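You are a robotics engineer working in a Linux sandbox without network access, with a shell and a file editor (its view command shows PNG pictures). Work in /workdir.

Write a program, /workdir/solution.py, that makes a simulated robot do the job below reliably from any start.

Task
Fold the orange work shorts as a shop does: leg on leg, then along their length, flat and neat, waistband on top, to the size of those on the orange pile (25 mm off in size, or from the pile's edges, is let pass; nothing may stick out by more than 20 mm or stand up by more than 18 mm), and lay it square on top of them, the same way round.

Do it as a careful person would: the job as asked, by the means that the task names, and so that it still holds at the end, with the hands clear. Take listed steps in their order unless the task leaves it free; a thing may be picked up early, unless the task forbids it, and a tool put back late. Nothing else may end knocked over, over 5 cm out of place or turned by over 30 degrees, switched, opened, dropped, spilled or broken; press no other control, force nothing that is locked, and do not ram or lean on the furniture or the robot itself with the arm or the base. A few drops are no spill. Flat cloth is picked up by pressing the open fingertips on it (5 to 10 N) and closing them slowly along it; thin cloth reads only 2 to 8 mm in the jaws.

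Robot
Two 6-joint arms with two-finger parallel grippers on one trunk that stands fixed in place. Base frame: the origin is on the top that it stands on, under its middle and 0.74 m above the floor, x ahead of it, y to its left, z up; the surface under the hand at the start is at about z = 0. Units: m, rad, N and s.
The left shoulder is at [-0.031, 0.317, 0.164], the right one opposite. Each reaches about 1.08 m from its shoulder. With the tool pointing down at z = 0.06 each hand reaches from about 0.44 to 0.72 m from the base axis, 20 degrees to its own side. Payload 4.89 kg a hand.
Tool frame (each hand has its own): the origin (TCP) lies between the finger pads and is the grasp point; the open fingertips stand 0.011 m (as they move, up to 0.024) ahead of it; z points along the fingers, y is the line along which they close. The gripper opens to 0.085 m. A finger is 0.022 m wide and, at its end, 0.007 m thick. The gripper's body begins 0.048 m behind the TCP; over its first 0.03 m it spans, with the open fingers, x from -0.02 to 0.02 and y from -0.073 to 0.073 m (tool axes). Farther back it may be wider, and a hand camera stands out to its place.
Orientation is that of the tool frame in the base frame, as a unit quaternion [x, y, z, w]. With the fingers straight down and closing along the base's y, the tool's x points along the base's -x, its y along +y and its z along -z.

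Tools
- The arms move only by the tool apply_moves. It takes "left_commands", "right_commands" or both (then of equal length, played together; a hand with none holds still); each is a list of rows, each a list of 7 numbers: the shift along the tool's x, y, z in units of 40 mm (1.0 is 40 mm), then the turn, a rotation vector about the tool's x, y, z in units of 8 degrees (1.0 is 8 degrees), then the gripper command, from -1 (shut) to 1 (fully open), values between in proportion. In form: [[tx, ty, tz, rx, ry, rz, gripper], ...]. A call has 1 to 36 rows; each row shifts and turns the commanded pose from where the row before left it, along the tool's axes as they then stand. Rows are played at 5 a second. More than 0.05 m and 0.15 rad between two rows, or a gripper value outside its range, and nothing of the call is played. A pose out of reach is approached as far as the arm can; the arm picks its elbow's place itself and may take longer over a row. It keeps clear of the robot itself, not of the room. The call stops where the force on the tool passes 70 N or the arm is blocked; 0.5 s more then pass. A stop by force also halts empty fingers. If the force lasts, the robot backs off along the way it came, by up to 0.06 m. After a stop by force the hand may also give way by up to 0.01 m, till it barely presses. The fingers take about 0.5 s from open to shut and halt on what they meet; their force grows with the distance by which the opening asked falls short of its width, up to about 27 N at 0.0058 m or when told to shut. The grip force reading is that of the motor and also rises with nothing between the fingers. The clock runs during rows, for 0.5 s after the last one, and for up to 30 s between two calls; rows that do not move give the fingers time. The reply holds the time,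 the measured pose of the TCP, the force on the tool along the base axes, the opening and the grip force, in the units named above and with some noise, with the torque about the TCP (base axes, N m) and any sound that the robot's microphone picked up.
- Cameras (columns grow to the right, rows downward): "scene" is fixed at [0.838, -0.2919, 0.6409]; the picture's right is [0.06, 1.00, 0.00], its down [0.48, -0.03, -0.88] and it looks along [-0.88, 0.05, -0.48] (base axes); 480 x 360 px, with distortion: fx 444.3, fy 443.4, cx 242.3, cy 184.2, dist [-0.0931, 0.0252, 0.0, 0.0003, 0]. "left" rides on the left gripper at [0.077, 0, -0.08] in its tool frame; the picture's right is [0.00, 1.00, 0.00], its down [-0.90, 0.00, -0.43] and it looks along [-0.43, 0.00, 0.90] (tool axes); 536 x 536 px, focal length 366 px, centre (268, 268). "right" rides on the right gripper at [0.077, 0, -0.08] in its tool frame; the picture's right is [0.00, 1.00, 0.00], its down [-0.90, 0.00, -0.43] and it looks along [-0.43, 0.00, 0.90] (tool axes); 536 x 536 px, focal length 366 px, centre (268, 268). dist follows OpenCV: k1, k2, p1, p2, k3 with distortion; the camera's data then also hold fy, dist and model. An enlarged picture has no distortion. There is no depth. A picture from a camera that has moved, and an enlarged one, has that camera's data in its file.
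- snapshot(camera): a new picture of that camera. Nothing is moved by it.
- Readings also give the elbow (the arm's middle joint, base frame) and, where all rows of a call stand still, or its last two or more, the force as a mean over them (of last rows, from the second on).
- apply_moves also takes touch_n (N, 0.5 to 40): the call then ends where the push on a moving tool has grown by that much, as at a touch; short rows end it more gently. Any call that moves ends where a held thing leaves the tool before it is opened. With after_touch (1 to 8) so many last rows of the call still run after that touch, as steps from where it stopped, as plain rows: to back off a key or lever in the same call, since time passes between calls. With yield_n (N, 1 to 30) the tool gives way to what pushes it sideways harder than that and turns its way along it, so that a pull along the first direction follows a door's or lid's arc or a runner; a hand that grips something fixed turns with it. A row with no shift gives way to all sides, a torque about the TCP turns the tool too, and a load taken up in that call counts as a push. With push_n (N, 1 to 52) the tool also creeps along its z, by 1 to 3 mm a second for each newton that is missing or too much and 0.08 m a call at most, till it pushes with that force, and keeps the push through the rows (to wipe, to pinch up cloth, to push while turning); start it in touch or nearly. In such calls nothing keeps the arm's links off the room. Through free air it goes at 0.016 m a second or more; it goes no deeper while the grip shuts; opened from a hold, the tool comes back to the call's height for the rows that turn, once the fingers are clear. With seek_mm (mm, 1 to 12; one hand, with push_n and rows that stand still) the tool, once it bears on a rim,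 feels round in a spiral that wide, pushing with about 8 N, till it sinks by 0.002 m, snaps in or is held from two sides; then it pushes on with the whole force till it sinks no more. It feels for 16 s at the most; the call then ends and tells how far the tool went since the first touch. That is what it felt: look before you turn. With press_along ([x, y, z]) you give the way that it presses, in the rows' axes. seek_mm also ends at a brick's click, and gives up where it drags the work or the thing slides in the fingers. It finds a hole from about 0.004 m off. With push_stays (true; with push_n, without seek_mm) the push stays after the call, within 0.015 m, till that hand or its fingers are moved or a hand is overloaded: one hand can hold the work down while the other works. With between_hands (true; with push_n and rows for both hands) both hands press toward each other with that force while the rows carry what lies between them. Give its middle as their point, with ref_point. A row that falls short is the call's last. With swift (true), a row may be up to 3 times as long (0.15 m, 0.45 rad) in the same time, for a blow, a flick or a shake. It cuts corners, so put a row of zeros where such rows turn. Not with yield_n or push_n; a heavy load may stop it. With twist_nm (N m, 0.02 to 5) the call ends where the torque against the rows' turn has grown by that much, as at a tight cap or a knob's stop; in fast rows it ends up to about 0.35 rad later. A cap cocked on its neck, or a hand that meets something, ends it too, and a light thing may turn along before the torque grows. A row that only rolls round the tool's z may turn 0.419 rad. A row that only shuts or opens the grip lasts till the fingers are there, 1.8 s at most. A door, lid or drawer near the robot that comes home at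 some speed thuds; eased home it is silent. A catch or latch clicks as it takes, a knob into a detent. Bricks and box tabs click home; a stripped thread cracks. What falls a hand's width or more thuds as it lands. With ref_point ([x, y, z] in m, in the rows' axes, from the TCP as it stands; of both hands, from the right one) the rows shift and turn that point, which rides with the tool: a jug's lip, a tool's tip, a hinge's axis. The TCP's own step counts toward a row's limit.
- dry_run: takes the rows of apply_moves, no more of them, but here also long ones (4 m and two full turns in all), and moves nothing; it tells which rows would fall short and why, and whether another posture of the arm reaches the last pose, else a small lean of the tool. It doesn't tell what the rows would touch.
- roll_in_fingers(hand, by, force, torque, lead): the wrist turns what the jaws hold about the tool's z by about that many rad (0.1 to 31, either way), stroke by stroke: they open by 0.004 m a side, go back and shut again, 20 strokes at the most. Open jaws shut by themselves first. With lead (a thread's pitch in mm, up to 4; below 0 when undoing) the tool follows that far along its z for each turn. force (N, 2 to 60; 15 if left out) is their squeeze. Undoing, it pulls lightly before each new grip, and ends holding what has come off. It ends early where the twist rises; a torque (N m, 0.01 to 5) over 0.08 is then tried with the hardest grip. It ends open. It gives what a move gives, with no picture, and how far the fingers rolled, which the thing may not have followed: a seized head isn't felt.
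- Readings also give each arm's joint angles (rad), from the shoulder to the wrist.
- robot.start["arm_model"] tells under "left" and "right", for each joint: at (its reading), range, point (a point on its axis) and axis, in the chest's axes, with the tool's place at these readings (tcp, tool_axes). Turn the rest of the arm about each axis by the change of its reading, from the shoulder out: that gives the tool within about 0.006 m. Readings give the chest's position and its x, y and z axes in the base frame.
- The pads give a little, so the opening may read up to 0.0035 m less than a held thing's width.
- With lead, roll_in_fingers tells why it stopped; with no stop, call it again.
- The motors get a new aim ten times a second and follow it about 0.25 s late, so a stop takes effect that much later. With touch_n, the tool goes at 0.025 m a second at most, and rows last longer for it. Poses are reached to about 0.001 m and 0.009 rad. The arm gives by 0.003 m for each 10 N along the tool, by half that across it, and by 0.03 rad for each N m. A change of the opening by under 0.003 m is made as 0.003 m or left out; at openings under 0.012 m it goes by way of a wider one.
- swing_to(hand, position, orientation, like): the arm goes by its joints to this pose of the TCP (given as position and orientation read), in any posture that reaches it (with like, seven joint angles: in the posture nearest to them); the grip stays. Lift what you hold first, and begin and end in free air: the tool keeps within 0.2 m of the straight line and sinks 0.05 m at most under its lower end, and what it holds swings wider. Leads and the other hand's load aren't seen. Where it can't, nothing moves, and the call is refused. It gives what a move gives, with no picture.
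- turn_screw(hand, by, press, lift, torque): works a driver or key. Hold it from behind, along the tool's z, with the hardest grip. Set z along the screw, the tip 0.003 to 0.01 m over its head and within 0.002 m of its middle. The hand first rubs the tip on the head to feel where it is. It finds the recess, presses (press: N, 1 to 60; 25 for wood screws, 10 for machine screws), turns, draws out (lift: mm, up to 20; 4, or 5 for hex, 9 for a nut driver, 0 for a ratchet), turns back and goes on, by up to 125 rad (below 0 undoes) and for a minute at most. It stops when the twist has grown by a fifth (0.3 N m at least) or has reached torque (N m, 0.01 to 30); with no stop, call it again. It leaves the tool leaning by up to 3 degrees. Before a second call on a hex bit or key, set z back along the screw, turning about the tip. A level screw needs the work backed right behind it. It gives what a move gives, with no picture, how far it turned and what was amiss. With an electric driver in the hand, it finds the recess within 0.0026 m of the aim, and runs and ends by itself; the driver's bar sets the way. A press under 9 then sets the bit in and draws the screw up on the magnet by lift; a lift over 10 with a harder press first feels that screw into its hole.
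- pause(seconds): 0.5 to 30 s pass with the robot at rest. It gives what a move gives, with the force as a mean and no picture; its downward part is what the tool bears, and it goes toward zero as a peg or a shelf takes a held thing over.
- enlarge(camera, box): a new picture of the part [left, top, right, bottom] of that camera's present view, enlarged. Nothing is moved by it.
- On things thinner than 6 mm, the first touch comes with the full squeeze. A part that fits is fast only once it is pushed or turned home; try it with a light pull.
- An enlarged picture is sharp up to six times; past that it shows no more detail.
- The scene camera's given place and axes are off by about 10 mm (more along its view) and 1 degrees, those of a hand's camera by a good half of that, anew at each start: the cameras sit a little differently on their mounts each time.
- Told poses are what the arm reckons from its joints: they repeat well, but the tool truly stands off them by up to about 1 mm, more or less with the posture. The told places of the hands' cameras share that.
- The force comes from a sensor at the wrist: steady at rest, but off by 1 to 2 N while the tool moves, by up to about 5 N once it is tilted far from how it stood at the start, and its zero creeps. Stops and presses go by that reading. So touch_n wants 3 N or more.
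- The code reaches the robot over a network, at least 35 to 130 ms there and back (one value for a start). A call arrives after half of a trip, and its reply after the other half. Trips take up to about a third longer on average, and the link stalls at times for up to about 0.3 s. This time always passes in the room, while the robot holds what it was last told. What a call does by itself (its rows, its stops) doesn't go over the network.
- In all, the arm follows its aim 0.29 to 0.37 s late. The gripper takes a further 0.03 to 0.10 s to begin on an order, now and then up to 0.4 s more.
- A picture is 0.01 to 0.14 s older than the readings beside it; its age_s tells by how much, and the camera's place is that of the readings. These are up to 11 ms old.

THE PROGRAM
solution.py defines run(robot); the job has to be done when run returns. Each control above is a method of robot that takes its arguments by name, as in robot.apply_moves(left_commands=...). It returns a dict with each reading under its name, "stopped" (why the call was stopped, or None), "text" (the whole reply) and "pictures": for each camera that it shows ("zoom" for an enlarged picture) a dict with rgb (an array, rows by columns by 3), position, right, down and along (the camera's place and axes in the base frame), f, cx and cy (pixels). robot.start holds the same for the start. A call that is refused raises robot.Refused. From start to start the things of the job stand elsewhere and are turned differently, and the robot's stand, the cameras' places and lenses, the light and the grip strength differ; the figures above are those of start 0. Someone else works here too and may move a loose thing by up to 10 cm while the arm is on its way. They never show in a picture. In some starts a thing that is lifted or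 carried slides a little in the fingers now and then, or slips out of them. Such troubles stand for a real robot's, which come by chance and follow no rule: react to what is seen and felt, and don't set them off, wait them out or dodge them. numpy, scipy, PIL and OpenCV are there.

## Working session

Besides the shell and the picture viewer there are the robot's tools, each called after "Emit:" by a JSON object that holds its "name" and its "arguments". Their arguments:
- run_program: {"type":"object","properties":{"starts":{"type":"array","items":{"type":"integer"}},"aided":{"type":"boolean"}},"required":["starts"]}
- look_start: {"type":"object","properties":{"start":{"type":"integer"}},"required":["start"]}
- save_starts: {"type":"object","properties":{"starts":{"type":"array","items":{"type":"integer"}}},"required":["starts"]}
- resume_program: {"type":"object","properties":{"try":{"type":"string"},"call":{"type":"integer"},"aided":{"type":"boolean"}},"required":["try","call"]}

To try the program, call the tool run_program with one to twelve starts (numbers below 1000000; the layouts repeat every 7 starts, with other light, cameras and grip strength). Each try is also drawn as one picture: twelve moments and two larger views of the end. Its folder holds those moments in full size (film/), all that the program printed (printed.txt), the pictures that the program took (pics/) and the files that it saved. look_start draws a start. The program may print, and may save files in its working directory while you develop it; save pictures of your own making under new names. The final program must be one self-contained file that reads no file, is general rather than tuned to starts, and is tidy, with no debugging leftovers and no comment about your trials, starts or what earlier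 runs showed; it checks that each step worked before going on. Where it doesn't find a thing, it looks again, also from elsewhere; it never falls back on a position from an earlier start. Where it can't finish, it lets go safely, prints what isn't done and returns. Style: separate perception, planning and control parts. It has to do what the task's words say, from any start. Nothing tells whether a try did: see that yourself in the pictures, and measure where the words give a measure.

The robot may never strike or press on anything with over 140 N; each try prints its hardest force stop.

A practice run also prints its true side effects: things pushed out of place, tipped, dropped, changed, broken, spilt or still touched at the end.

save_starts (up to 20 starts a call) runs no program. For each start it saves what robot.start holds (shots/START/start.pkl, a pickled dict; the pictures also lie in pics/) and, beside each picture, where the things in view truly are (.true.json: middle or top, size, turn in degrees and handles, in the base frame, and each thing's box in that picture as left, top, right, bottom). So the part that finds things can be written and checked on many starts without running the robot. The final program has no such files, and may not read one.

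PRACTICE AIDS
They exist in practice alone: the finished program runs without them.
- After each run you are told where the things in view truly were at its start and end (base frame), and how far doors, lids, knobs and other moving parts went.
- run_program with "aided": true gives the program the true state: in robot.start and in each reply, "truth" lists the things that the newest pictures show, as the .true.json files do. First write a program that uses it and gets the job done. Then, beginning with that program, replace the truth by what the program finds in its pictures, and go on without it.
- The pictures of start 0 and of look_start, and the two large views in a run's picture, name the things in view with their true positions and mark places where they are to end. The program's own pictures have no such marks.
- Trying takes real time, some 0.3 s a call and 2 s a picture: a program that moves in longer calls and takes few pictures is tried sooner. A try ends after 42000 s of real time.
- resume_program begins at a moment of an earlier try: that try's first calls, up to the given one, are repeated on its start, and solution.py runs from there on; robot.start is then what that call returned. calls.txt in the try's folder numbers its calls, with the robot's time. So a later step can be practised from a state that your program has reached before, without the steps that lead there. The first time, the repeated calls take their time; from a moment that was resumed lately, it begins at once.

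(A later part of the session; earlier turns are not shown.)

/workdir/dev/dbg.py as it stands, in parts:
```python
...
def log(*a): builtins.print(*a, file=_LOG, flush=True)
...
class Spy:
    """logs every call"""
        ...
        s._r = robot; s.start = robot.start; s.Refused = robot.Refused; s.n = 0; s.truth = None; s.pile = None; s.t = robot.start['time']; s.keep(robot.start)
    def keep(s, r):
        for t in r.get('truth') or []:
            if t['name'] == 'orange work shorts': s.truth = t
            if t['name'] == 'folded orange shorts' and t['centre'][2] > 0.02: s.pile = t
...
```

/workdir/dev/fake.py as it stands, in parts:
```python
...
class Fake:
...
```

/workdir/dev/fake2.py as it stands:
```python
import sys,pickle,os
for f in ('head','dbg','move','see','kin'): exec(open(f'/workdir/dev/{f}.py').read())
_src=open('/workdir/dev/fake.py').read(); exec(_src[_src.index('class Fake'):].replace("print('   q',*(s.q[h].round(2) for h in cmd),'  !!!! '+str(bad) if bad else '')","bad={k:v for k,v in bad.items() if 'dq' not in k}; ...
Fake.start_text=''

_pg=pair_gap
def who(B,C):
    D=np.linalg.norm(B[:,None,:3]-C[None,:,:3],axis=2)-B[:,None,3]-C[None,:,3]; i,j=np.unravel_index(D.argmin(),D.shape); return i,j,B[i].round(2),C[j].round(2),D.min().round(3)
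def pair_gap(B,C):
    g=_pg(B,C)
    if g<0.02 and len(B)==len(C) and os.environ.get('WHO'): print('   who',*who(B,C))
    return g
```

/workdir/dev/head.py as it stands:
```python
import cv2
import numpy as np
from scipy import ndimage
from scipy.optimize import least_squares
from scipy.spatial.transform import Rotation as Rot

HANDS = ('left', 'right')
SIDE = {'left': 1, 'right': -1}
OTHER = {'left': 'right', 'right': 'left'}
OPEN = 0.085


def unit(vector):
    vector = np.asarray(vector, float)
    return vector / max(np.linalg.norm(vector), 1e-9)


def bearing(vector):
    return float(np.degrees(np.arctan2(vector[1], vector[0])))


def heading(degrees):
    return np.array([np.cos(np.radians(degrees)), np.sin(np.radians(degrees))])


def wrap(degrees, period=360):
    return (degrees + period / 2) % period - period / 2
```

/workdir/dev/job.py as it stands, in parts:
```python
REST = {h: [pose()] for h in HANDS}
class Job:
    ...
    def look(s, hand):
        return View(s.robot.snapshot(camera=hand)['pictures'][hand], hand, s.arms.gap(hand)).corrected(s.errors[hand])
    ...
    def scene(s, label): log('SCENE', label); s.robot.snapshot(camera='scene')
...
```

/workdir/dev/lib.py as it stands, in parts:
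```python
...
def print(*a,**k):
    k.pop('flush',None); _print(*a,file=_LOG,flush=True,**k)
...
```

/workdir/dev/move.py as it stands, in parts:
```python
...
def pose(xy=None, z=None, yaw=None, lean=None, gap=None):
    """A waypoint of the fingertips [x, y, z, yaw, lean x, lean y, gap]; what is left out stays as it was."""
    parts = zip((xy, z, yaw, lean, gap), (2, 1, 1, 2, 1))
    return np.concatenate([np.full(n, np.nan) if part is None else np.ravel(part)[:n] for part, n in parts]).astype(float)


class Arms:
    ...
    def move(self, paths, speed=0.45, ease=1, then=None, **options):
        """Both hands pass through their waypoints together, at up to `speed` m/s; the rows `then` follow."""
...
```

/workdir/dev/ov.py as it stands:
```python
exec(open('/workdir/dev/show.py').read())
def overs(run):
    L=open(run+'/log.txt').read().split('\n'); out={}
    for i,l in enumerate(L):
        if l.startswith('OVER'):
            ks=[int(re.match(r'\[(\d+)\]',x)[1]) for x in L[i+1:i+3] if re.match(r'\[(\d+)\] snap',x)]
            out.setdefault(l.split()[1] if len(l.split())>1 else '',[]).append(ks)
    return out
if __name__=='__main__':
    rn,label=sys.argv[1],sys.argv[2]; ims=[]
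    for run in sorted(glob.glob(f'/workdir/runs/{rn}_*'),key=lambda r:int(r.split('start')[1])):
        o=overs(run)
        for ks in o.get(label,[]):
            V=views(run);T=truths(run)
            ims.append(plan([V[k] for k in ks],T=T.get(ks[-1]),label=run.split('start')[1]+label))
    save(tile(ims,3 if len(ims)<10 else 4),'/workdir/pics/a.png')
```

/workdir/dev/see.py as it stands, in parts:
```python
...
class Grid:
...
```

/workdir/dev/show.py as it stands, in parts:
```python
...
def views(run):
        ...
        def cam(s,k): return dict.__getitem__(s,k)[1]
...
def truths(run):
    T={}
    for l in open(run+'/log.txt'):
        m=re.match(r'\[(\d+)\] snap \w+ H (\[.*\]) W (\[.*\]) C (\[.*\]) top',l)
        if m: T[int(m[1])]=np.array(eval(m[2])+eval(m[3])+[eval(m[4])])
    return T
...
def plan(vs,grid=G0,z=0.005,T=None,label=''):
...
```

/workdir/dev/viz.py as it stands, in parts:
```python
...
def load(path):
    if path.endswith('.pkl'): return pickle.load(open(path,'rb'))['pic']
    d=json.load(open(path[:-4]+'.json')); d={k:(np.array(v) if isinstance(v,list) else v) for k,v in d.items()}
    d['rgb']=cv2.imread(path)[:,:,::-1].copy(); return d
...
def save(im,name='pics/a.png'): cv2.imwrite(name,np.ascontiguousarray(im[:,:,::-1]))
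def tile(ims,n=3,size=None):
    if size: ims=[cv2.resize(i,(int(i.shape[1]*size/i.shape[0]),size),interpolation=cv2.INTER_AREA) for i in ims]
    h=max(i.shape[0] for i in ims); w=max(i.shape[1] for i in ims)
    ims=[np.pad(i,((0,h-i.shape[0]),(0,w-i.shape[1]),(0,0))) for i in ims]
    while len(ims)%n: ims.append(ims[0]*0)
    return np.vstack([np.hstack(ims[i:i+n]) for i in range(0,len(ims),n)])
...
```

View /workdir/pics/b.png

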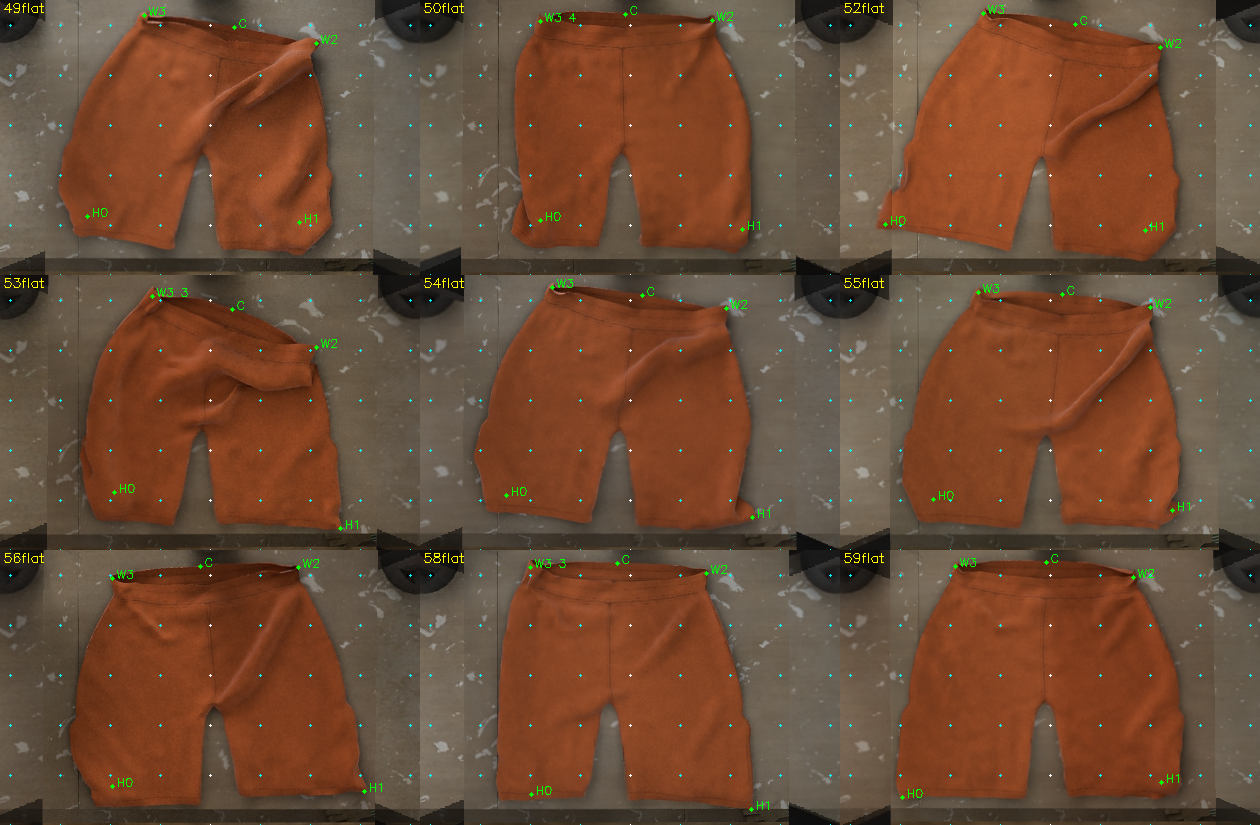

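View /workdir/pics/c.png

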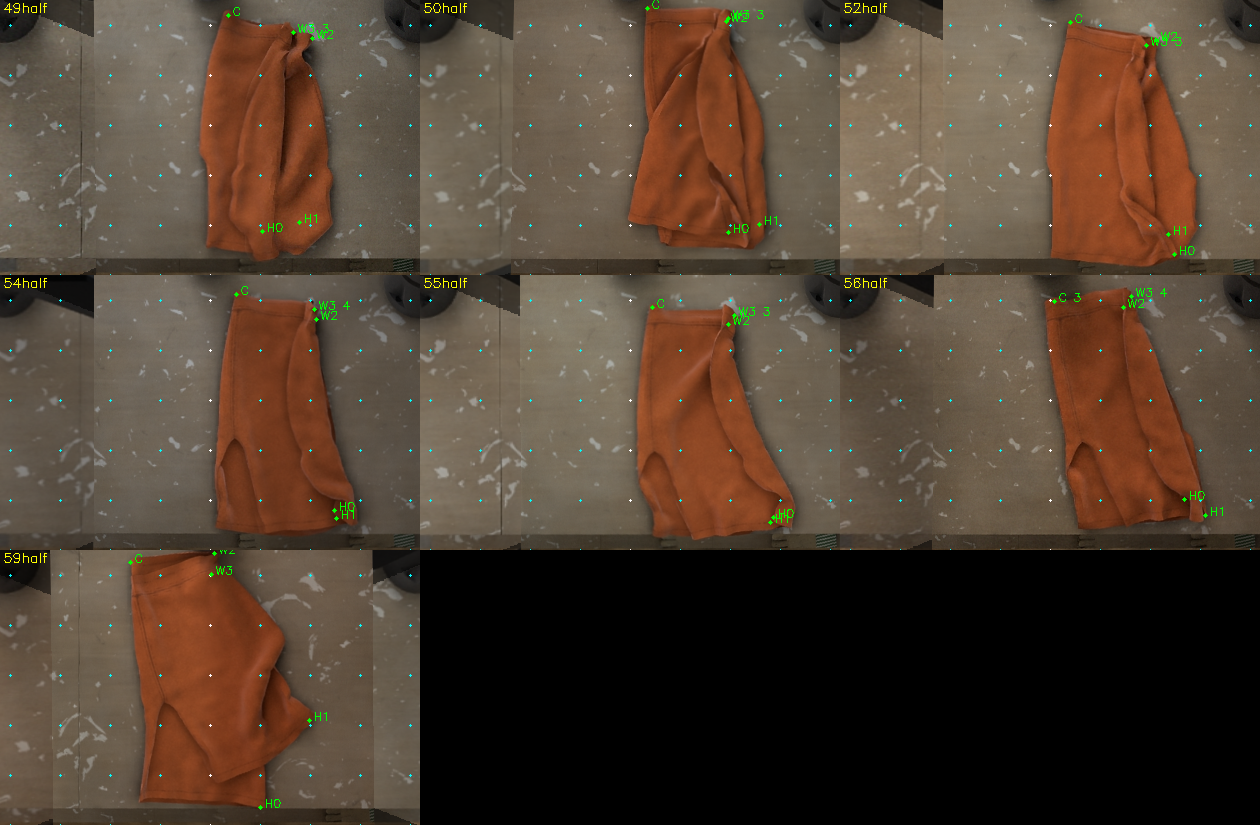

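View /workdir/pics/a.png

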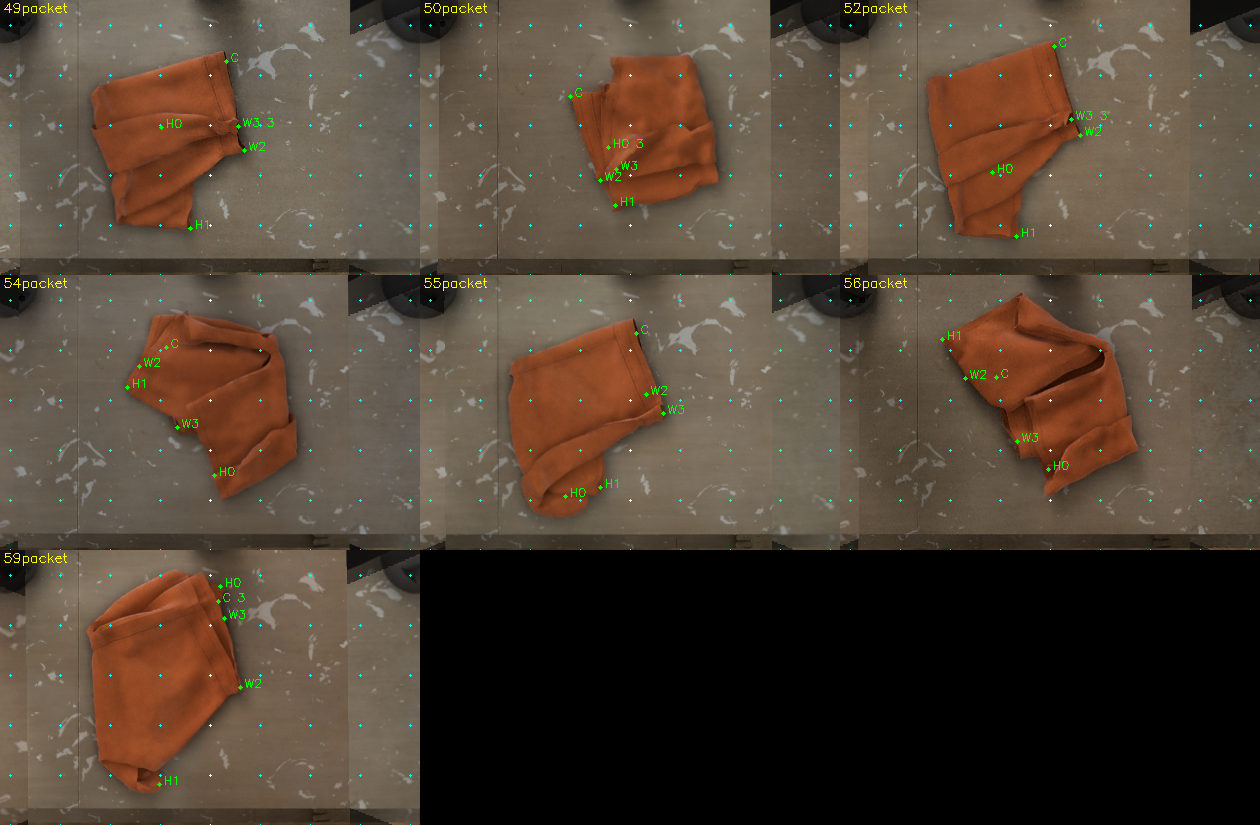

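```bash
cd /workdir; which gcc g++ cc clang tcc rustc go; python3 -c "import numba" ; python3 -c "import mujoco"; cat > /tmp/p.py <<'E'
exec(open('/workdir/dev/ov.py').read().split("if __name__")[0])
ims=[]
G=Grid(-0.15,0.5,-1.0,-0.35,0.0016)
for s in (49,52,55,50):
    run=f'/workdir/runs/013_start{s}'; o=overs(run); V=views(run);T=truths(run)
    k=o['pile'][0][0]; ims.append(plan([V[k]],G,0.04,T.get(k),str(s)))
    ks=[k for k in V if V.cam(k)=='scene'][-2]; ims.append(V[ks].rgb)
V=views('/workdir/runs/013_start52'); ims.append(plan([V[4]],G,0.032,None,'before'))
save(tile(ims,3),'/workdir/pics/a.png')
E
python3 /tmp/p.py; cat dev/kin.py dev/fake.py
```

```text
class Chain:
    """Forward and inverse kinematics of one arm, from the robot's own arm model."""
    def __init__(s, start, hand):
        m=start['arm_model'][hand]; use=[0,1,3,4,5,6]
        C=np.array(start['chest axes'],float).T; o=np.array(start['chest position'],float)
        s.q0=np.array(m['at'])[use]; s.lim=np.array(m['range'])[use]
        s.pt=np.array(m['point'])[use]@C.T+o; s.ax=np.array(m['axis'])[use]@C.T
        s.ax/=np.linalg.norm(s.ax,axis=1)[:,None]
        s.tcp=C@m['tcp']+o; s.R0=Rot.from_matrix(C@np.array(m['tool_axes']).T).as_matrix()
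        s.K=[np.array([[0,-a[2],a[1]],[a[2],0,-a[0]],[-a[1],a[0],0]]) for a in s.ax]
    def fk(s,q):
        R=np.eye(3); t=np.zeros(3); P=[];A=[]
        for i in range(6):
            P.append(R@s.pt[i]+t); A.append(R@s.ax[i]); d=q[i]-s.q0[i]; K=s.K[i]
            r=np.eye(3)+np.sin(d)*K+(1-np.cos(d))*K@K
            t=t+R@(s.pt[i]-r@s.pt[i]); R=R@r
        return R@s.tcp+t, R@s.R0, np.array(P), np.array(A)
    def ik(s,p,R,q,n=30):
        q=np.array(q,float)
        for _ in range(n):
            x,Q,P,A=s.fk(q); e=np.r_[p-x,0.3*cv2.Rodrigues(R@Q.T)[0].ravel()]
            if np.linalg.norm(e)<3e-4: break
            J=np.vstack([np.cross(A,x-P).T,0.3*A.T])
            d=J.T@np.linalg.solve(J@J.T+1e-4*np.eye(6),e)
            q=np.clip(q+d*min(1,0.3/np.abs(d).max()),s.lim[:,0],s.lim[:,1])
        return q,np.linalg.norm(e)
    def balls(s,q):
        x,R,P,A=s.fk(q); out=[]
        def cap(a,b,r,n): out.extend(np.r_[a+(b-a)*t,r] for t in np.linspace(0,1,n))
        side=(P[1]-P[0])/np.linalg.norm(P[1]-P[0])
        cap(P[0]-[0,0,0.09],P[0],0.075,2); cap(P[0],P[1],0.05,3)
        cap(P[1],P[2],0.058,7); cap(P[2]+0.02*side,P[2]-0.131*side,0.065,3); cap(P[2]-0.131*side,P[3],0.048,8)
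        cap(P[3]-0.01*side,P[4],0.055,3); cap(P[4],P[5],0.055,3); cap(P[5]-0.01*R[:,2],x-0.13*R[:,2],0.052,3)
        for l in ([0,0,-0.1,0.04],[0,0,-0.055,0.025],[0,0,-0.01,0.013],[0.077,0,-0.09,0.03],[0,0.05,-0.05,0.025],[0,-0.05,-0.05,0.025]):
            out.append(np.r_[x+R@l[:3],l[3]])
        return np.array(out)
def joints(reading,h): return np.array(reading[h+'_joint angles'])[[0,1,3,4,5,6]]
def room_gap(B):
    B=B[5:]
    dx=np.maximum(0.58-B[:,0],B[:,0]-0.66).clip(0); dz=(B[:,2]-0.28).clip(0)
    return dict(wall=(np.hypot(dx,dz)-B[:,3]).min(), table=(B[:,2]-B[:,3]).min()+0.012, pole=(np.hypot(B[:,0],B[:,1])-0.018-B[:,3]).min(), bracket=(np.linalg.norm((np.abs(B[:,:3]-[-0.02,0,0.06])-[0.098,0.03,0.045]).clip(0),axis=1)-B[:,3]).min())
def pair_gap(B,C): return (np.linalg.norm(B[:,None,:3]-C[None,:,:3],axis=2)-B[:,None,3]-C[None,:,3]).min()
def self_gap(B): return pair_gap(B[:12],B[29:])
"""Kinematic stand-in for the robot: checks reach and clearance of a script without cloth."""
import sys,pickle,numpy as np,cv2
exec(open('/workdir/dev/lib.py').read()); exec(open('/workdir/dev/kin.py').read())
class Fake:
    class Refused(Exception): pass
    def __init__(s,start=0,reading=None):
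        s.start=pickle.load(open(f'/workdir/shots/{start}/start.pkl','rb')); s.ch={h:Chain(s.start,h) for h in('left','right')}
        if reading: s.start.update(reading)
        s.q={h:joints(s.start,h) for h in s.ch}; s.state=dict(s.start); s.t=0; s.truth=None
    def apply_moves(s,left_commands=None,right_commands=None,**kw):
        cmd={h:c for h,c in(('left',left_commands),('right',right_commands)) if c}; n=len(next(iter(cmd.values())))
        pose={h:s.ch[h].fk(s.q[h])[:2] for h in cmd}; worst={}
        for k in range(n):
            for h in cmd:
                r=np.array(cmd[h][k]); p,R=pose[h]; lim=3 if kw.get('swift') else 1
                assert np.linalg.norm(r[:3])*0.04<=0.05*lim and (np.linalg.norm(r[3:6])*np.radians(8)<=0.15*lim or np.abs(r[:5]).max()<1e-3),r
                pose[h]=(p+R@r[:3]*0.04,R@Rot.from_rotvec(r[3:6]*np.radians(8)).as_matrix())
                q,e=s.ch[h].ik(*pose[h],s.q[h]); dq=np.abs(q-s.q[h]).max(); s.q[h]=q
                B=s.ch[h].balls(q); g=room_gap(B); g['reach']=-e if e>0.002 else 1; g['self']=self_gap(B); g['dq']=0.35-dq if dq>0.35 else 1; g['sing']=abs(np.sin(q[4]))*0.15
                for a,b in g.items(): worst[h[0]+'.'+a]=min(worst.get(h[0]+'.'+a,(9,0)),(round(float(b),3),k))
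                s.state[h+'_finger_gap']=round(0.0425*(r[6]+1),4)
            worst['pair']=min(worst.get('pair',(9,0)),(round(float(pair_gap(*(s.ch[h].balls(s.q[h]) for h in s.ch))),3),k))
        bad={k:v for k,v in worst.items() if v[0]<0.02}
        for h in s.ch:
            p,R=s.ch[h].fk(s.q[h])[:2]; s.state[h+'_position']=p.round(4).tolist(); s.state[h+'_orientation']=Rot.from_matrix(R).as_quat().tolist()
            s.state[h+'_joint angles']=np.insert(s.q[h],2,0).round(3).tolist()
        print('   q',*(s.q[h].round(2) for h in cmd),'  !!!! '+str(bad) if bad else '')
        s.t+=n*0.2+0.5; s.state['time']=s.t; s.state['truth']=s.truth
        return dict(s.state)
    def snapshot(s,camera): return dict(s.start)
    def enlarge(s,camera,box): return dict(pictures=dict(zoom=s.start['pictures'][camera]))
    def pause(s,seconds): s.t+=seconds; return dict(s.state)which: no gcc in (/usr/local/sbin:/usr/local/bin:/usr/sbin:/usr/bin:/sbin:/bin)
which: no g++ in (/usr/local/sbin:/usr/local/bin:/usr/sbin:/usr/bin:/sbin:/bin)
which: no cc in (/usr/local/sbin:/usr/local/bin:/usr/sbin:/usr/bin:/sbin:/bin)
which: no clang in (/usr/local/sbin:/usr/local/bin:/usr/sbin:/usr/bin:/sbin:/bin)
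which: no tcc in (/usr/local/sbin:/usr/local/bin:/usr/sbin:/usr/bin:/sbin:/bin)
which: no rustc in (/usr/local/sbin:/usr/local/bin:/usr/sbin:/usr/bin:/sbin:/bin)
which: no go in (/usr/local/sbin:/usr/local/bin:/usr/sbin:/usr/bin:/sbin:/bin)
Traceback (most recent call last):
  File "<string>", line 1, in <module>
    import numba
ModuleNotFoundError: No module named 'numba'
```

View /workdir/pics/a.png

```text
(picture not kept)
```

```bash
cd /workdir; python3 -c "import mujoco; print(mujoco.__version__)"; python3 -m pip list 2>/dev/null | head -60; nproc; free -g
```

```text
3.10.0
2
               total        used        free      shared  buff/cache   available
Mem:               3           0           3           0           0           3
Swap:              0           0           0
```

```bash
cd /workdir; python3 - <<'E'
import json,glob
for s in range(7):
    seen={}
    for f in glob.glob(f'shots/{s}/pics/*.true.json'):
        d=json.load(open(f)); d=d if isinstance(d,list) else d.get('things',d)
        for t in d:
            if 'folded' in t['name']: seen[t['centre'][2]]=(t['centre'],t.get('yaw'),t.get('size'))
    print(s,seen)
E
grep -h END runs/013_start49/log.txt | cut -c1-900; cat runs/013_start5[2456]/log.txt | grep -A3 HALF | cut -c1-170
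```

```text
0 {0.024: ([0.207, -0.688, 0.024], -84.0, [0.317, 0.278, 0.016]), 0.008: ([0.19, -0.699, 0.008], -86.0, [0.317, 0.278, 0.016])}
1 {}
2 {}
3 {}
4 {0.024: ([0.206, -0.673, 0.024], -77.0, [0.317, 0.278, 0.016]), 0.008: ([0.192, -0.682, 0.008], -79.0, [0.317, 0.278, 0.016])}
5 {}
6 {0.024: ([0.077, -0.68, 0.024], -88.0, [0.317, 0.278, 0.016])}
END {'name': 'orange work shorts', 'centre': [0.199, -0.68, 0.045], 'corners': [[0.367, -0.745, 0.013], [0.361, -0.554, 0.017], [0.083, -0.595, 0.044], [0.096, -0.831, 0.043]], 'top_z': 0.084, 'own_corners': [[0.206, -0.685, 0.034], [0.257, -0.83, 0.029], [0.368, -0.743, 0.021], [0.351, -0.708, 0.039]], 'lies_open': 0.28, 'neck': [0.36, -0.561, 0.01]}
HALF dW [-0.008  0.018 -0.01 ] dH [0.041 0.011 0.018] CW 0.1658945448168806 size [0.332 0.47 ] band -0.0028917139246460613 0.3055376327622511 top 0.041
[70] t=82.5 (14 rows 4.8s, real 62) | l [0.413 0.263 0.029] F[-1.0, 0.4, 9.8] g5.6 | r [0.369 0.018 0.028] F[-1.5, 0.9, 10.7] g6.8  
[71] t=86.0 (14 rows 3.5s, real 94) | l [0.424 0.114 0.35 ] F[-1.0, 0.0, -1.3] g4.0 | r [0.181 0.072 0.349] F[1.1, 0.1, -1.9] g6.4  
SCENE cross
--
HALF dW [ 0.02   0.006 -0.028] dH [-0.015 -0.003  0.01 ] CW 0.1627421273057471 size [0.311 0.475] band -0.003678119778285827 0.2367124440714501 top 0.043
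[65] t=80.0 (14 rows 4.2s, real 72) | l [0.387 0.224 0.032] F[1.5, -1.0, 14.8] g9.9 | r [0.363 0.046 0.028] F[0.0, 1.7, 10.1] g8.0  
[66] t=83.4 (14 rows 3.4s, real 98) | l [ 0.439 -0.147  0.346] F[-0.6, 0.9, -0.4] g6.7 | r [ 0.259 -0.178  0.351] F[0.7, 0.5, -1.9] g6.4  
SCENE cross
--
HALF dW [ 0.02  -0.014 -0.017] dH [-0.01   0.005  0.012] CW 0.15897798589741918 size [0.338 0.466] band -0.00844513008316179 0.2617432800233472 top 0.039
[65] t=86.2 (14 rows 5.4s, real 83) | l [0.407 0.249 0.03 ] F[1.8, -0.4, 15.3] g8.4 | r [0.388 0.042 0.029] F[-1.1, 1.3, 9.8] g8.0  
[66] t=89.8 (14 rows 3.6s, real 100) | l [0.407 0.109 0.348] F[-2.6, -1.0, -0.4] g7.6 | r [0.199 0.075 0.35 ] F[4.3, 0.5, -1.9] g6.5  
SCENE cross
--
HALF dW [ 0.022 -0.016 -0.029] dH [-0.031 -0.042  0.007] CW 0.146 size [0.269 0.482] band -0.021509365674885046 0.21603314628408024 top 0.041
[70] t=80.0 (15 rows 4.8s, real 84) | l [0.347 0.232 0.03 ] F[-0.4, -1.9, 14.6] g9.9 | r [0.37  0.059 0.029] F[-2.8, 1.2, 11.4] g11.2  
[71] t=83.7 (15 rows 3.7s, real 85) | l [ 0.436 -0.149  0.344] F[-4.5, -0.2, 0.0] g6.1 | r [ 0.259 -0.177  0.351] F[4.6, 1.0, -2.3] g9.5  
SCENE cross
```

```bash
cd /workdir; cat > dev/p2.py <<'E'
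def piles(robot):
    return [(t['centre'], t['yaw']) for t in robot.last if t['name'] == 'folded orange shorts']
def shove(job, centre, angle, half, goal, goal_angle, turn, lean, via=()):
    a = job.arms; centre = np.array(centre[:2]); goal = np.array(goal)
    def at(c, ang, back, z): return pose(c - (half + back) * heading(ang), z, ang + turn, lean * heading(ang), OPEN)
    a.move({'right': [pose(z=0.12), *via, at(centre, angle, 0.045, 0.12), at(centre, angle, 0.045, 0.004)]}, 0.5, then={'right': [pose()]})
    job.look('right')
    a.move({'right': [at(centre, angle, 0.008, 0.004), at(goal, goal_angle, 0.008, 0.004)]}, 0.2, then={'right': [pose()]})
    job.look('right'); log('PILES', piles(job.robot))
    a.move({'right': [at(goal, goal_angle, 0.035, 0.01), pose(z=0.15)]}, 0.4)
    job.look('right'); log('PILES', piles(job.robot))
def run(robot):
    robot = Spy(robot); job = Job(robot); a = job.arms
    a.move({h: pose(z=0.41, gap=OPEN) for h in HANDS}, ease=0)
    a.move({'left': pose((0.35, 0.35), 0.35, 0), 'right': pose((0.25, -0.62), 0.47, -90)}, 0.6, then=REST); job.look('right'); log('PILES', piles(robot))
    home, theta = np.array(robot.pile['centre'][:2]), robot.pile['yaw'] + 90
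    now = lambda: (robot.pile['centre'], robot.pile['yaw'] + 90)
    a.move({'right': pose((0.1, -0.75), 0.3, 0)}, 0.5)
    shove(job, home, theta, 0.139, (0.35, home[1] + 0.1 * np.sin(np.radians(theta))), 0, 0, 12)
    c, t = now(); shove(job, c, t + 90, 0.158, (0.35, -0.25), 90, 0, 12)
    job.scene('parked')
    c, t = now(); shove(job, c, t - 90, 0.158, (0.33, home[1]), -90, 180, 20)
    c, t = now(); shove(job, c, t + 180, 0.139, home, theta + 180, -180, 10)
    a.move({'right': [pose(z=0.25), pose((0.25, -0.62), 0.47, -90, (0, 0))]}, 0.5, then={'right': [pose()]}); job.look('right'); log('PILES', piles(robot))
E
python3 - <<'E'
s=open('/workdir/dev/dbg.py').read()
s=s.replace("    def keep(s, r):\n","    def keep(s, r):\n        if r.get('truth'): s.last = r['truth']\n")
open('/workdir/dev/dbg.py','w').write(s)
E
cat > dev/tp2.py <<'E'
exec(open('/workdir/dev/fake2.py').read()); exec(open('/workdir/dev/job.py').read()); exec(open('/workdir/dev/p2.py').read())
r=Fake(0); r.state['text']=''; r.state['stopped']=None
def keep(s,r):
    if s.pile is None: s.last=[]; s.pile=dict(centre=eval(os.environ.get('P','[0.207,-0.688]')),yaw=float(os.environ.get('Y',-84)))
Spy.keep=keep
_s=shove
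def shove(job,c,a,h,goal,ga,turn,lean,**k):
    print('SHOVE'); _s(job,c,a,h,goal,ga,turn,lean,**k); job.robot.pile=dict(centre=goal,yaw=wrap(ga,90)-90)
run(r)
E
python3 dev/tp2.py | grep -E '!!!!|SHOVE'; P="[0.077,-0.68]" Y=-100 python3 dev/tp2.py | grep -E '!!!!|SHOVE'
```

```text
SHOVE
SHOVE
SHOVE
SHOVE
  !!!! {'r.wall': (-0.016, 6)}
  !!!! {'r.wall': (0.001, 0)}
SHOVE
SHOVE
SHOVE
SHOVE
  !!!! {'r.wall': (-0.016, 6)}
  !!!! {'r.wall': (0.003, 0)}
```

```bash
cd /workdir; sed -i 's/(0.33, home\[1\]), -90/(0.315, home[1]), -90/; s/theta + 180, -180, 10)/theta + 180, -180, 4)/; s/0.045, 0.12/0.035, 0.12/; s/0.045, 0.004/0.035, 0.004/' dev/p2.py; python3 dev/tp2.py | grep -E '!!!!|SHOVE'; cat dev/head.py dev/dbg.py dev/move.py dev/see.py dev/job.py dev/p2.py > solution.py
```

```text
SHOVE
SHOVE
SHOVE
SHOVE
```

Emit:
{"name": "run_program", "arguments": {"starts": [0,2,3,4,5,6], "aided": true}}

```text
start 0: the program ran to its end; ended at 34 s after 31 calls; force stops 0; side effects: none; picture: runs/014_start0/film.png
truly, at the start (base frame, m): orange work shorts middle [0.077, -0.173, 0.03], its own corners (two of the hem, then the upper outer ends) [[0.02, -0.175, 0.001], [0.109, -0.068, 0.002], [0.053, -0.143, 0.029], [0.187, -0.122, 0.002]], the middle of its top edge [0.156, -0.108, 0.002], 22% lying open; folded orange shorts middle [0.207, -0.688, 0.024], turned -84.0 degrees; folded orange shorts middle [0.19, -0.699, 0.008], turned -86.0 degrees
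truly, at the end (base frame, m): orange work shorts middle [0.077, -0.172, 0.029], its own corners (two of the hem, then the upper outer ends) [[0.02, -0.175, 0.001], [0.108, -0.067, 0.002], [0.052, -0.143, 0.029], [0.173, -0.11, 0.002]], the middle of its top edge [0.157, -0.094, 0.001], 22% lying open

start 2: the program crashed; ended at 3 s after 3 calls; force stops 0; side effects: none; picture: runs/014_start2/film.png
truly, at the start (base frame, m): orange work shorts middle [0.077, -0.173, 0.03], its own corners (two of the hem, then the upper outer ends) [[0.02, -0.175, 0.001], [0.109, -0.068, 0.002], [0.053, -0.143, 0.029], [0.187, -0.122, 0.002]], the middle of its top edge [0.156, -0.108, 0.002], 22% lying open
truly, at the end (base frame, m): orange work shorts middle [0.077, -0.173, 0.03], its own corners (two of the hem, then the upper outer ends) [[0.02, -0.175, 0.001], [0.109, -0.068, 0.002], [0.053, -0.143, 0.029], [0.187, -0.122, 0.002]], the middle of its top edge [0.156, -0.108, 0.002], 22% lying open
Traceback (most recent call last):
  File "solution.py", line 374, in run
    home, theta = np.array(robot.pile['centre'][:2]), robot.pile['yaw'] + 90
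                           ~~~~~~~~~~^^^^^^^^^^
TypeError: 'NoneType' object is not subscriptable

start 3: the program crashed; ended at 4 s after 3 calls; force stops 0; side effects: none; picture: runs/014_start3/film.png
truly, at the start (base frame, m): orange work shorts middle [0.077, -0.173, 0.03], its own corners (two of the hem, then the upper outer ends) [[0.02, -0.175, 0.001], [0.109, -0.068, 0.002], [0.053, -0.143, 0.029], [0.187, -0.122, 0.002]], the middle of its top edge [0.156, -0.108, 0.002], 22% lying open
truly, at the end (base frame, m): orange work shorts middle [0.077, -0.173, 0.03], its own corners (two of the hem, then the upper outer ends) [[0.02, -0.175, 0.001], [0.109, -0.068, 0.002], [0.053, -0.143, 0.029], [0.187, -0.122, 0.002]], the middle of its top edge [0.156, -0.108, 0.002], 22% lying open
Traceback (most recent call last):
  File "solution.py", line 374, in run
    home, theta = np.array(robot.pile['centre'][:2]), robot.pile['yaw'] + 90
                           ~~~~~~~~~~^^^^^^^^^^
TypeError: 'NoneType' object is not subscriptable

start 4: the program ran to its end; ended at 36 s after 31 calls; force stops 0; side effects: none; picture: runs/014_start4/film.png
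truly, at the start (base frame, m): orange work shorts middle [0.077, -0.173, 0.03], its own corners (two of the hem, then the upper outer ends) [[0.02, -0.175, 0.001], [0.109, -0.068, 0.002], [0.053, -0.143, 0.029], [0.187, -0.122, 0.002]], the middle of its top edge [0.156, -0.108, 0.002], 22% lying open; folded orange shorts middle [0.206, -0.673, 0.024], turned -77.0 degrees; folded orange shorts middle [0.192, -0.682, 0.008], turned -79.0 degrees
truly, at the end (base frame, m): orange work shorts middle [0.077, -0.165, 0.029], its own corners (two of the hem, then the upper outer ends) [[0.021, -0.175, 0.001], [0.104, -0.065, 0.003], [0.051, -0.141, 0.028], [0.169, -0.09, 0.002]], the middle of its top edge [0.15, -0.083, 0.002], 22% lying open

start 5: the program crashed; ended at 3 s after 3 calls; force stops 0; side effects: none; picture: runs/014_start5/film.png
truly, at the start (base frame, m): orange work shorts middle [0.077, -0.173, 0.03], its own corners (two of the hem, then the upper outer ends) [[0.02, -0.175, 0.001], [0.109, -0.068, 0.002], [0.053, -0.143, 0.029], [0.187, -0.122, 0.002]], the middle of its top edge [0.156, -0.108, 0.002], 22% lying open
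truly, at the end (base frame, m): orange work shorts middle [0.077, -0.173, 0.03], its own corners (two of the hem, then the upper outer ends) [[0.02, -0.175, 0.001], [0.109, -0.068, 0.002], [0.053, -0.143, 0.029], [0.187, -0.122, 0.002]], the middle of its top edge [0.156, -0.108, 0.002], 22% lying open
Traceback (most recent call last):
  File "solution.py", line 374, in run
    home, theta = np.array(robot.pile['centre'][:2]), robot.pile['yaw'] + 90
                           ~~~~~~~~~~^^^^^^^^^^
TypeError: 'NoneType' object is not subscriptable

start 6: the program ran to its end; ended at 36 s after 31 calls; force stops 0; side effects: none; picture: runs/014_start6/film.png
truly, at the start (base frame, m): orange work shorts middle [0.077, -0.173, 0.03], its own corners (two of the hem, then the upper outer ends) [[0.02, -0.175, 0.001], [0.109, -0.068, 0.002], [0.053, -0.143, 0.029], [0.187, -0.122, 0.002]], the middle of its top edge [0.156, -0.108, 0.002], 22% lying open; folded orange shorts middle [0.077, -0.68, 0.024], turned -88.0 degrees
truly, at the end (base frame, m): orange work shorts middle [0.077, -0.172, 0.029], its own corners (two of the hem, then the upper outer ends) [[0.02, -0.175, 0.001], [0.108, -0.067, 0.002], [0.052, -0.143, 0.029], [0.181, -0.116, 0.002]], the middle of its top edge [0.165, -0.102, 0.002], 22% lying open
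```

```bash
cd /workdir; cat runs/014_start3/log.txt | cut -c1-200; grep -v snap runs/014_start0/log.txt | cut -c1-230;  grep PILES runs/014_start[46]/log.txt | cut -c1-200; ls runs/014_start3/pics
```

```text
[1] t=1.2 (2 rows 1.2s, real 4) | l [ 0.466 -0.089  0.421] F[-0.7, 0.5, 0.6] g85.1 | r [ 0.491 -0.599  0.421] F[-0.9, -0.5, -0.2] g85.1  
[2] t=3.4 (7 rows 2.2s, real 6) | l [0.35  0.35  0.362] F[-0.2, -0.4, 0.3] g85.1 | r [ 0.251 -0.62   0.482] F[-0.9, -0.3, 0.4] g85.1  
[3] snap right H [[0.02, -0.175, 0.001], [0.109, -0.068, 0.002]] W [[0.053, -0.143, 0.029], [0.187, -0.122, 0.002]] C [0.156, -0.108, 0.002] top 0.094
PILES []
[1] t=1.2 (2 rows 1.2s, real 4) | l [ 0.385 -0.046  0.421] F[-0.5, 0.2, -0.4] g85.1 | r [ 0.381 -0.478  0.421] F[-0.7, 0.4, -0.1] g85.1  
[2] t=3.3 (7 rows 2.1s, real 6) | l [0.35  0.35  0.361] F[0.0, -0.7, -0.3] g85.1 | r [ 0.25  -0.619  0.481] F[0.4, -0.1, -0.6] g85.1  
PILES []
[4] t=5.3 (6 rows 2.0s, real 6) | l [0.35  0.35  0.361] F[-0.1, -1.1, -0.5] g85.1 | r [ 0.099 -0.75   0.312] F[-0.3, 0.6, 0.4] g85.1  
[5] t=7.2 (6 rows 1.9s, real 7) | l [0.35  0.35  0.361] F[0.0, -1.0, -0.6] g85.1 | r [ 0.032 -0.708  0.017] F[-0.4, 0.5, -0.5] g85.1  
[7] t=9.5 (7 rows 2.3s, real 12) | l [0.35  0.35  0.361] F[-0.2, -0.8, -0.7] g85.1 | r [ 0.2   -0.677  0.017] F[-2.2, -0.1, 0.3] g85.1  
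PILES [([0.337, -0.682, 0.008], -89.0), ([0.354, -0.669, 0.024], -86.0)]
[9] t=11.1 (4 rows 1.6s, real 6) | l [0.35  0.35  0.361] F[0.1, -0.4, -0.3] g85.1 | r [ 0.175 -0.677  0.163] F[-0.3, 0.3, 0.3] g85.1  
PILES [([0.354, -0.669, 0.024], -86.0), ([0.337, -0.682, 0.008], -89.0)]
[11] t=13.7 (9 rows 2.6s, real 8) | l [0.35  0.35  0.361] F[0.0, -0.6, -0.1] g85.1 | r [ 0.368 -0.862  0.017] F[-0.4, -0.7, 0.1] g85.1  
[13] t=17.3 (14 rows 3.6s, real 46) | l [0.35  0.35  0.361] F[0.4, -0.5, -0.3] g85.1 | r [ 0.349 -0.419  0.015] F[-0.3, -2.4, -0.1] g85.1  
PILES [([0.331, -0.262, 0.008], -95.0), ([0.35, -0.25, 0.024], -91.0)]
[15] t=18.9 (4 rows 1.6s, real 7) | l [0.35  0.35  0.361] F[0.1, -0.6, -0.2] g85.1 | r [ 0.35  -0.446  0.163] F[-0.3, -0.7, -0.3] g85.1  
PILES [([0.35, -0.25, 0.024], -91.0), ([0.331, -0.262, 0.008], -95.0)]
SCENE parked
[18] t=21.4 (8 rows 2.5s, real 8) | l [0.35  0.35  0.361] F[0.0, -0.2, -0.3] g85.1 | r [ 0.352 -0.052  0.02 ] F[-0.8, 0.5, -0.2] g85.1  
[20] t=24.7 (14 rows 3.3s, real 43) | l [0.35  0.35  0.361] F[0.2, -0.4, 0.2] g85.1 | r [ 0.318 -0.452  0.017] F[1.6, 4.0, 1.5] g86.1  right hand out of reach, approached as far as the arm can: row 11 (row 11: the arm would meet t
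PILES [([0.325, -0.623, 0.024], -89.0), ([0.307, -0.632, 0.008], -92.0)]
[22] t=25.7 (4 rows 1.0s, real 6) | l [0.35  0.35  0.361] F[0.3, -0.4, -0.3] g85.1 | r [ 0.318 -0.453  0.017] F[1.4, 4.3, 1.5] g86.1  right hand out of reach, approached as far as the arm can: row 1 (row 1: the arm would meet the 
PILES [([0.325, -0.623, 0.024], -89.0), ([0.307, -0.632, 0.008], -92.0)]
[24] t=28.4 (9 rows 2.7s, real 11) | l [0.35  0.35  0.361] F[0.3, -0.3, -0.3] g85.1 | r [ 0.502 -0.62   0.016] F[-0.4, 0.2, 0.1] g85.1  
[26] t=30.4 (6 rows 2.0s, real 10) | l [0.35  0.35  0.361] F[0.0, -0.2, -0.3] g85.1 | r [ 0.354 -0.672  0.016] F[2.6, 1.0, 0.9] g85.1  
PILES [([0.197, -0.675, 0.024], -94.0), ([0.183, -0.669, 0.008], -95.0)]
[28] t=32.0 (4 rows 1.6s, real 5) | l [0.35  0.35  0.361] F[0.2, -0.3, -0.9] g85.1 | r [ 0.38  -0.67   0.161] F[0.0, 0.6, -0.7] g85.1  
PILES [([0.197, -0.675, 0.024], -94.0), ([0.183, -0.669, 0.008], -95.0)]
[30] t=34.4 (8 rows 2.4s, real 6) | l [0.35  0.35  0.361] F[-0.1, -0.4, -0.6] g85.1 | r [ 0.25  -0.622  0.482] F[0.2, 0.0, -0.3] g85.1  
PILES []
runs/014_start4/log.txt:PILES []
runs/014_start4/log.txt:PILES [([0.298, -0.661, 0.008], -86.0), ([0.313, -0.65, 0.024], -83.0)]
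runs/014_start4/log.txt:PILES [([0.298, -0.661, 0.008], -86.0), ([0.313, -0.65, 0.024], -83.0)]
runs/014_start4/log.txt:PILES [([0.327, -0.265, 0.008], -92.0), ([0.346, -0.251, 0.024], -89.0)]
runs/014_start4/log.txt:PILES [([0.346, -0.251, 0.024], -89.0), ([0.327, -0.265, 0.008], -92.0)]
runs/014_start4/log.txt:PILES [([0.328, -0.621, 0.024], -87.0), ([0.311, -0.628, 0.008], -90.0)]
runs/014_start4/log.txt:PILES [([0.328, -0.621, 0.024], -87.0), ([0.311, -0.628, 0.008], -90.0)]
runs/014_start4/log.txt:PILES [([0.201, -0.671, 0.024], -81.0), ([0.189, -0.668, 0.008], -82.0)]
runs/014_start4/log.txt:PILES [([0.201, -0.671, 0.024], -81.0), ([0.189, -0.668, 0.008], -82.0)]
runs/014_start4/log.txt:PILES []
runs/014_start6/log.txt:PILES []
runs/014_start6/log.txt:PILES [([0.338, -0.681, 0.008], -89.0), ([0.355, -0.668, 0.024], -86.0)]
runs/014_start6/log.txt:PILES [([0.355, -0.668, 0.024], -86.0), ([0.338, -0.681, 0.008], -89.0)]
runs/014_start6/log.txt:PILES [([0.328, -0.263, 0.008], -93.0), ([0.347, -0.25, 0.024], -90.0)]
runs/014_start6/log.txt:PILES [([0.347, -0.25, 0.024], -90.0), ([0.328, -0.263, 0.008], -93.0)]
runs/014_start6/log.txt:PILES [([0.325, -0.623, 0.024], -88.0), ([0.308, -0.631, 0.008], -91.0)]
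runs/014_start6/log.txt:PILES [([0.325, -0.623, 0.024], -88.0), ([0.308, -0.631, 0.008], -91.0)]
runs/014_start6/log.txt:PILES [([0.079, -0.694, 0.024], -84.0), ([0.068, -0.693, 0.008], -85.0)]
runs/014_start6/log.txt:PILES [([0.079, -0.694, 0.024], -84.0), ([0.068, -0.693, 0.008], -85.0)]
runs/014_start6/log.txt:PILES []
000_left.json
000_left.png
000_right.json
000_right.png
000_scene.json
000_scene.png
003_right.json
003_right.png
```

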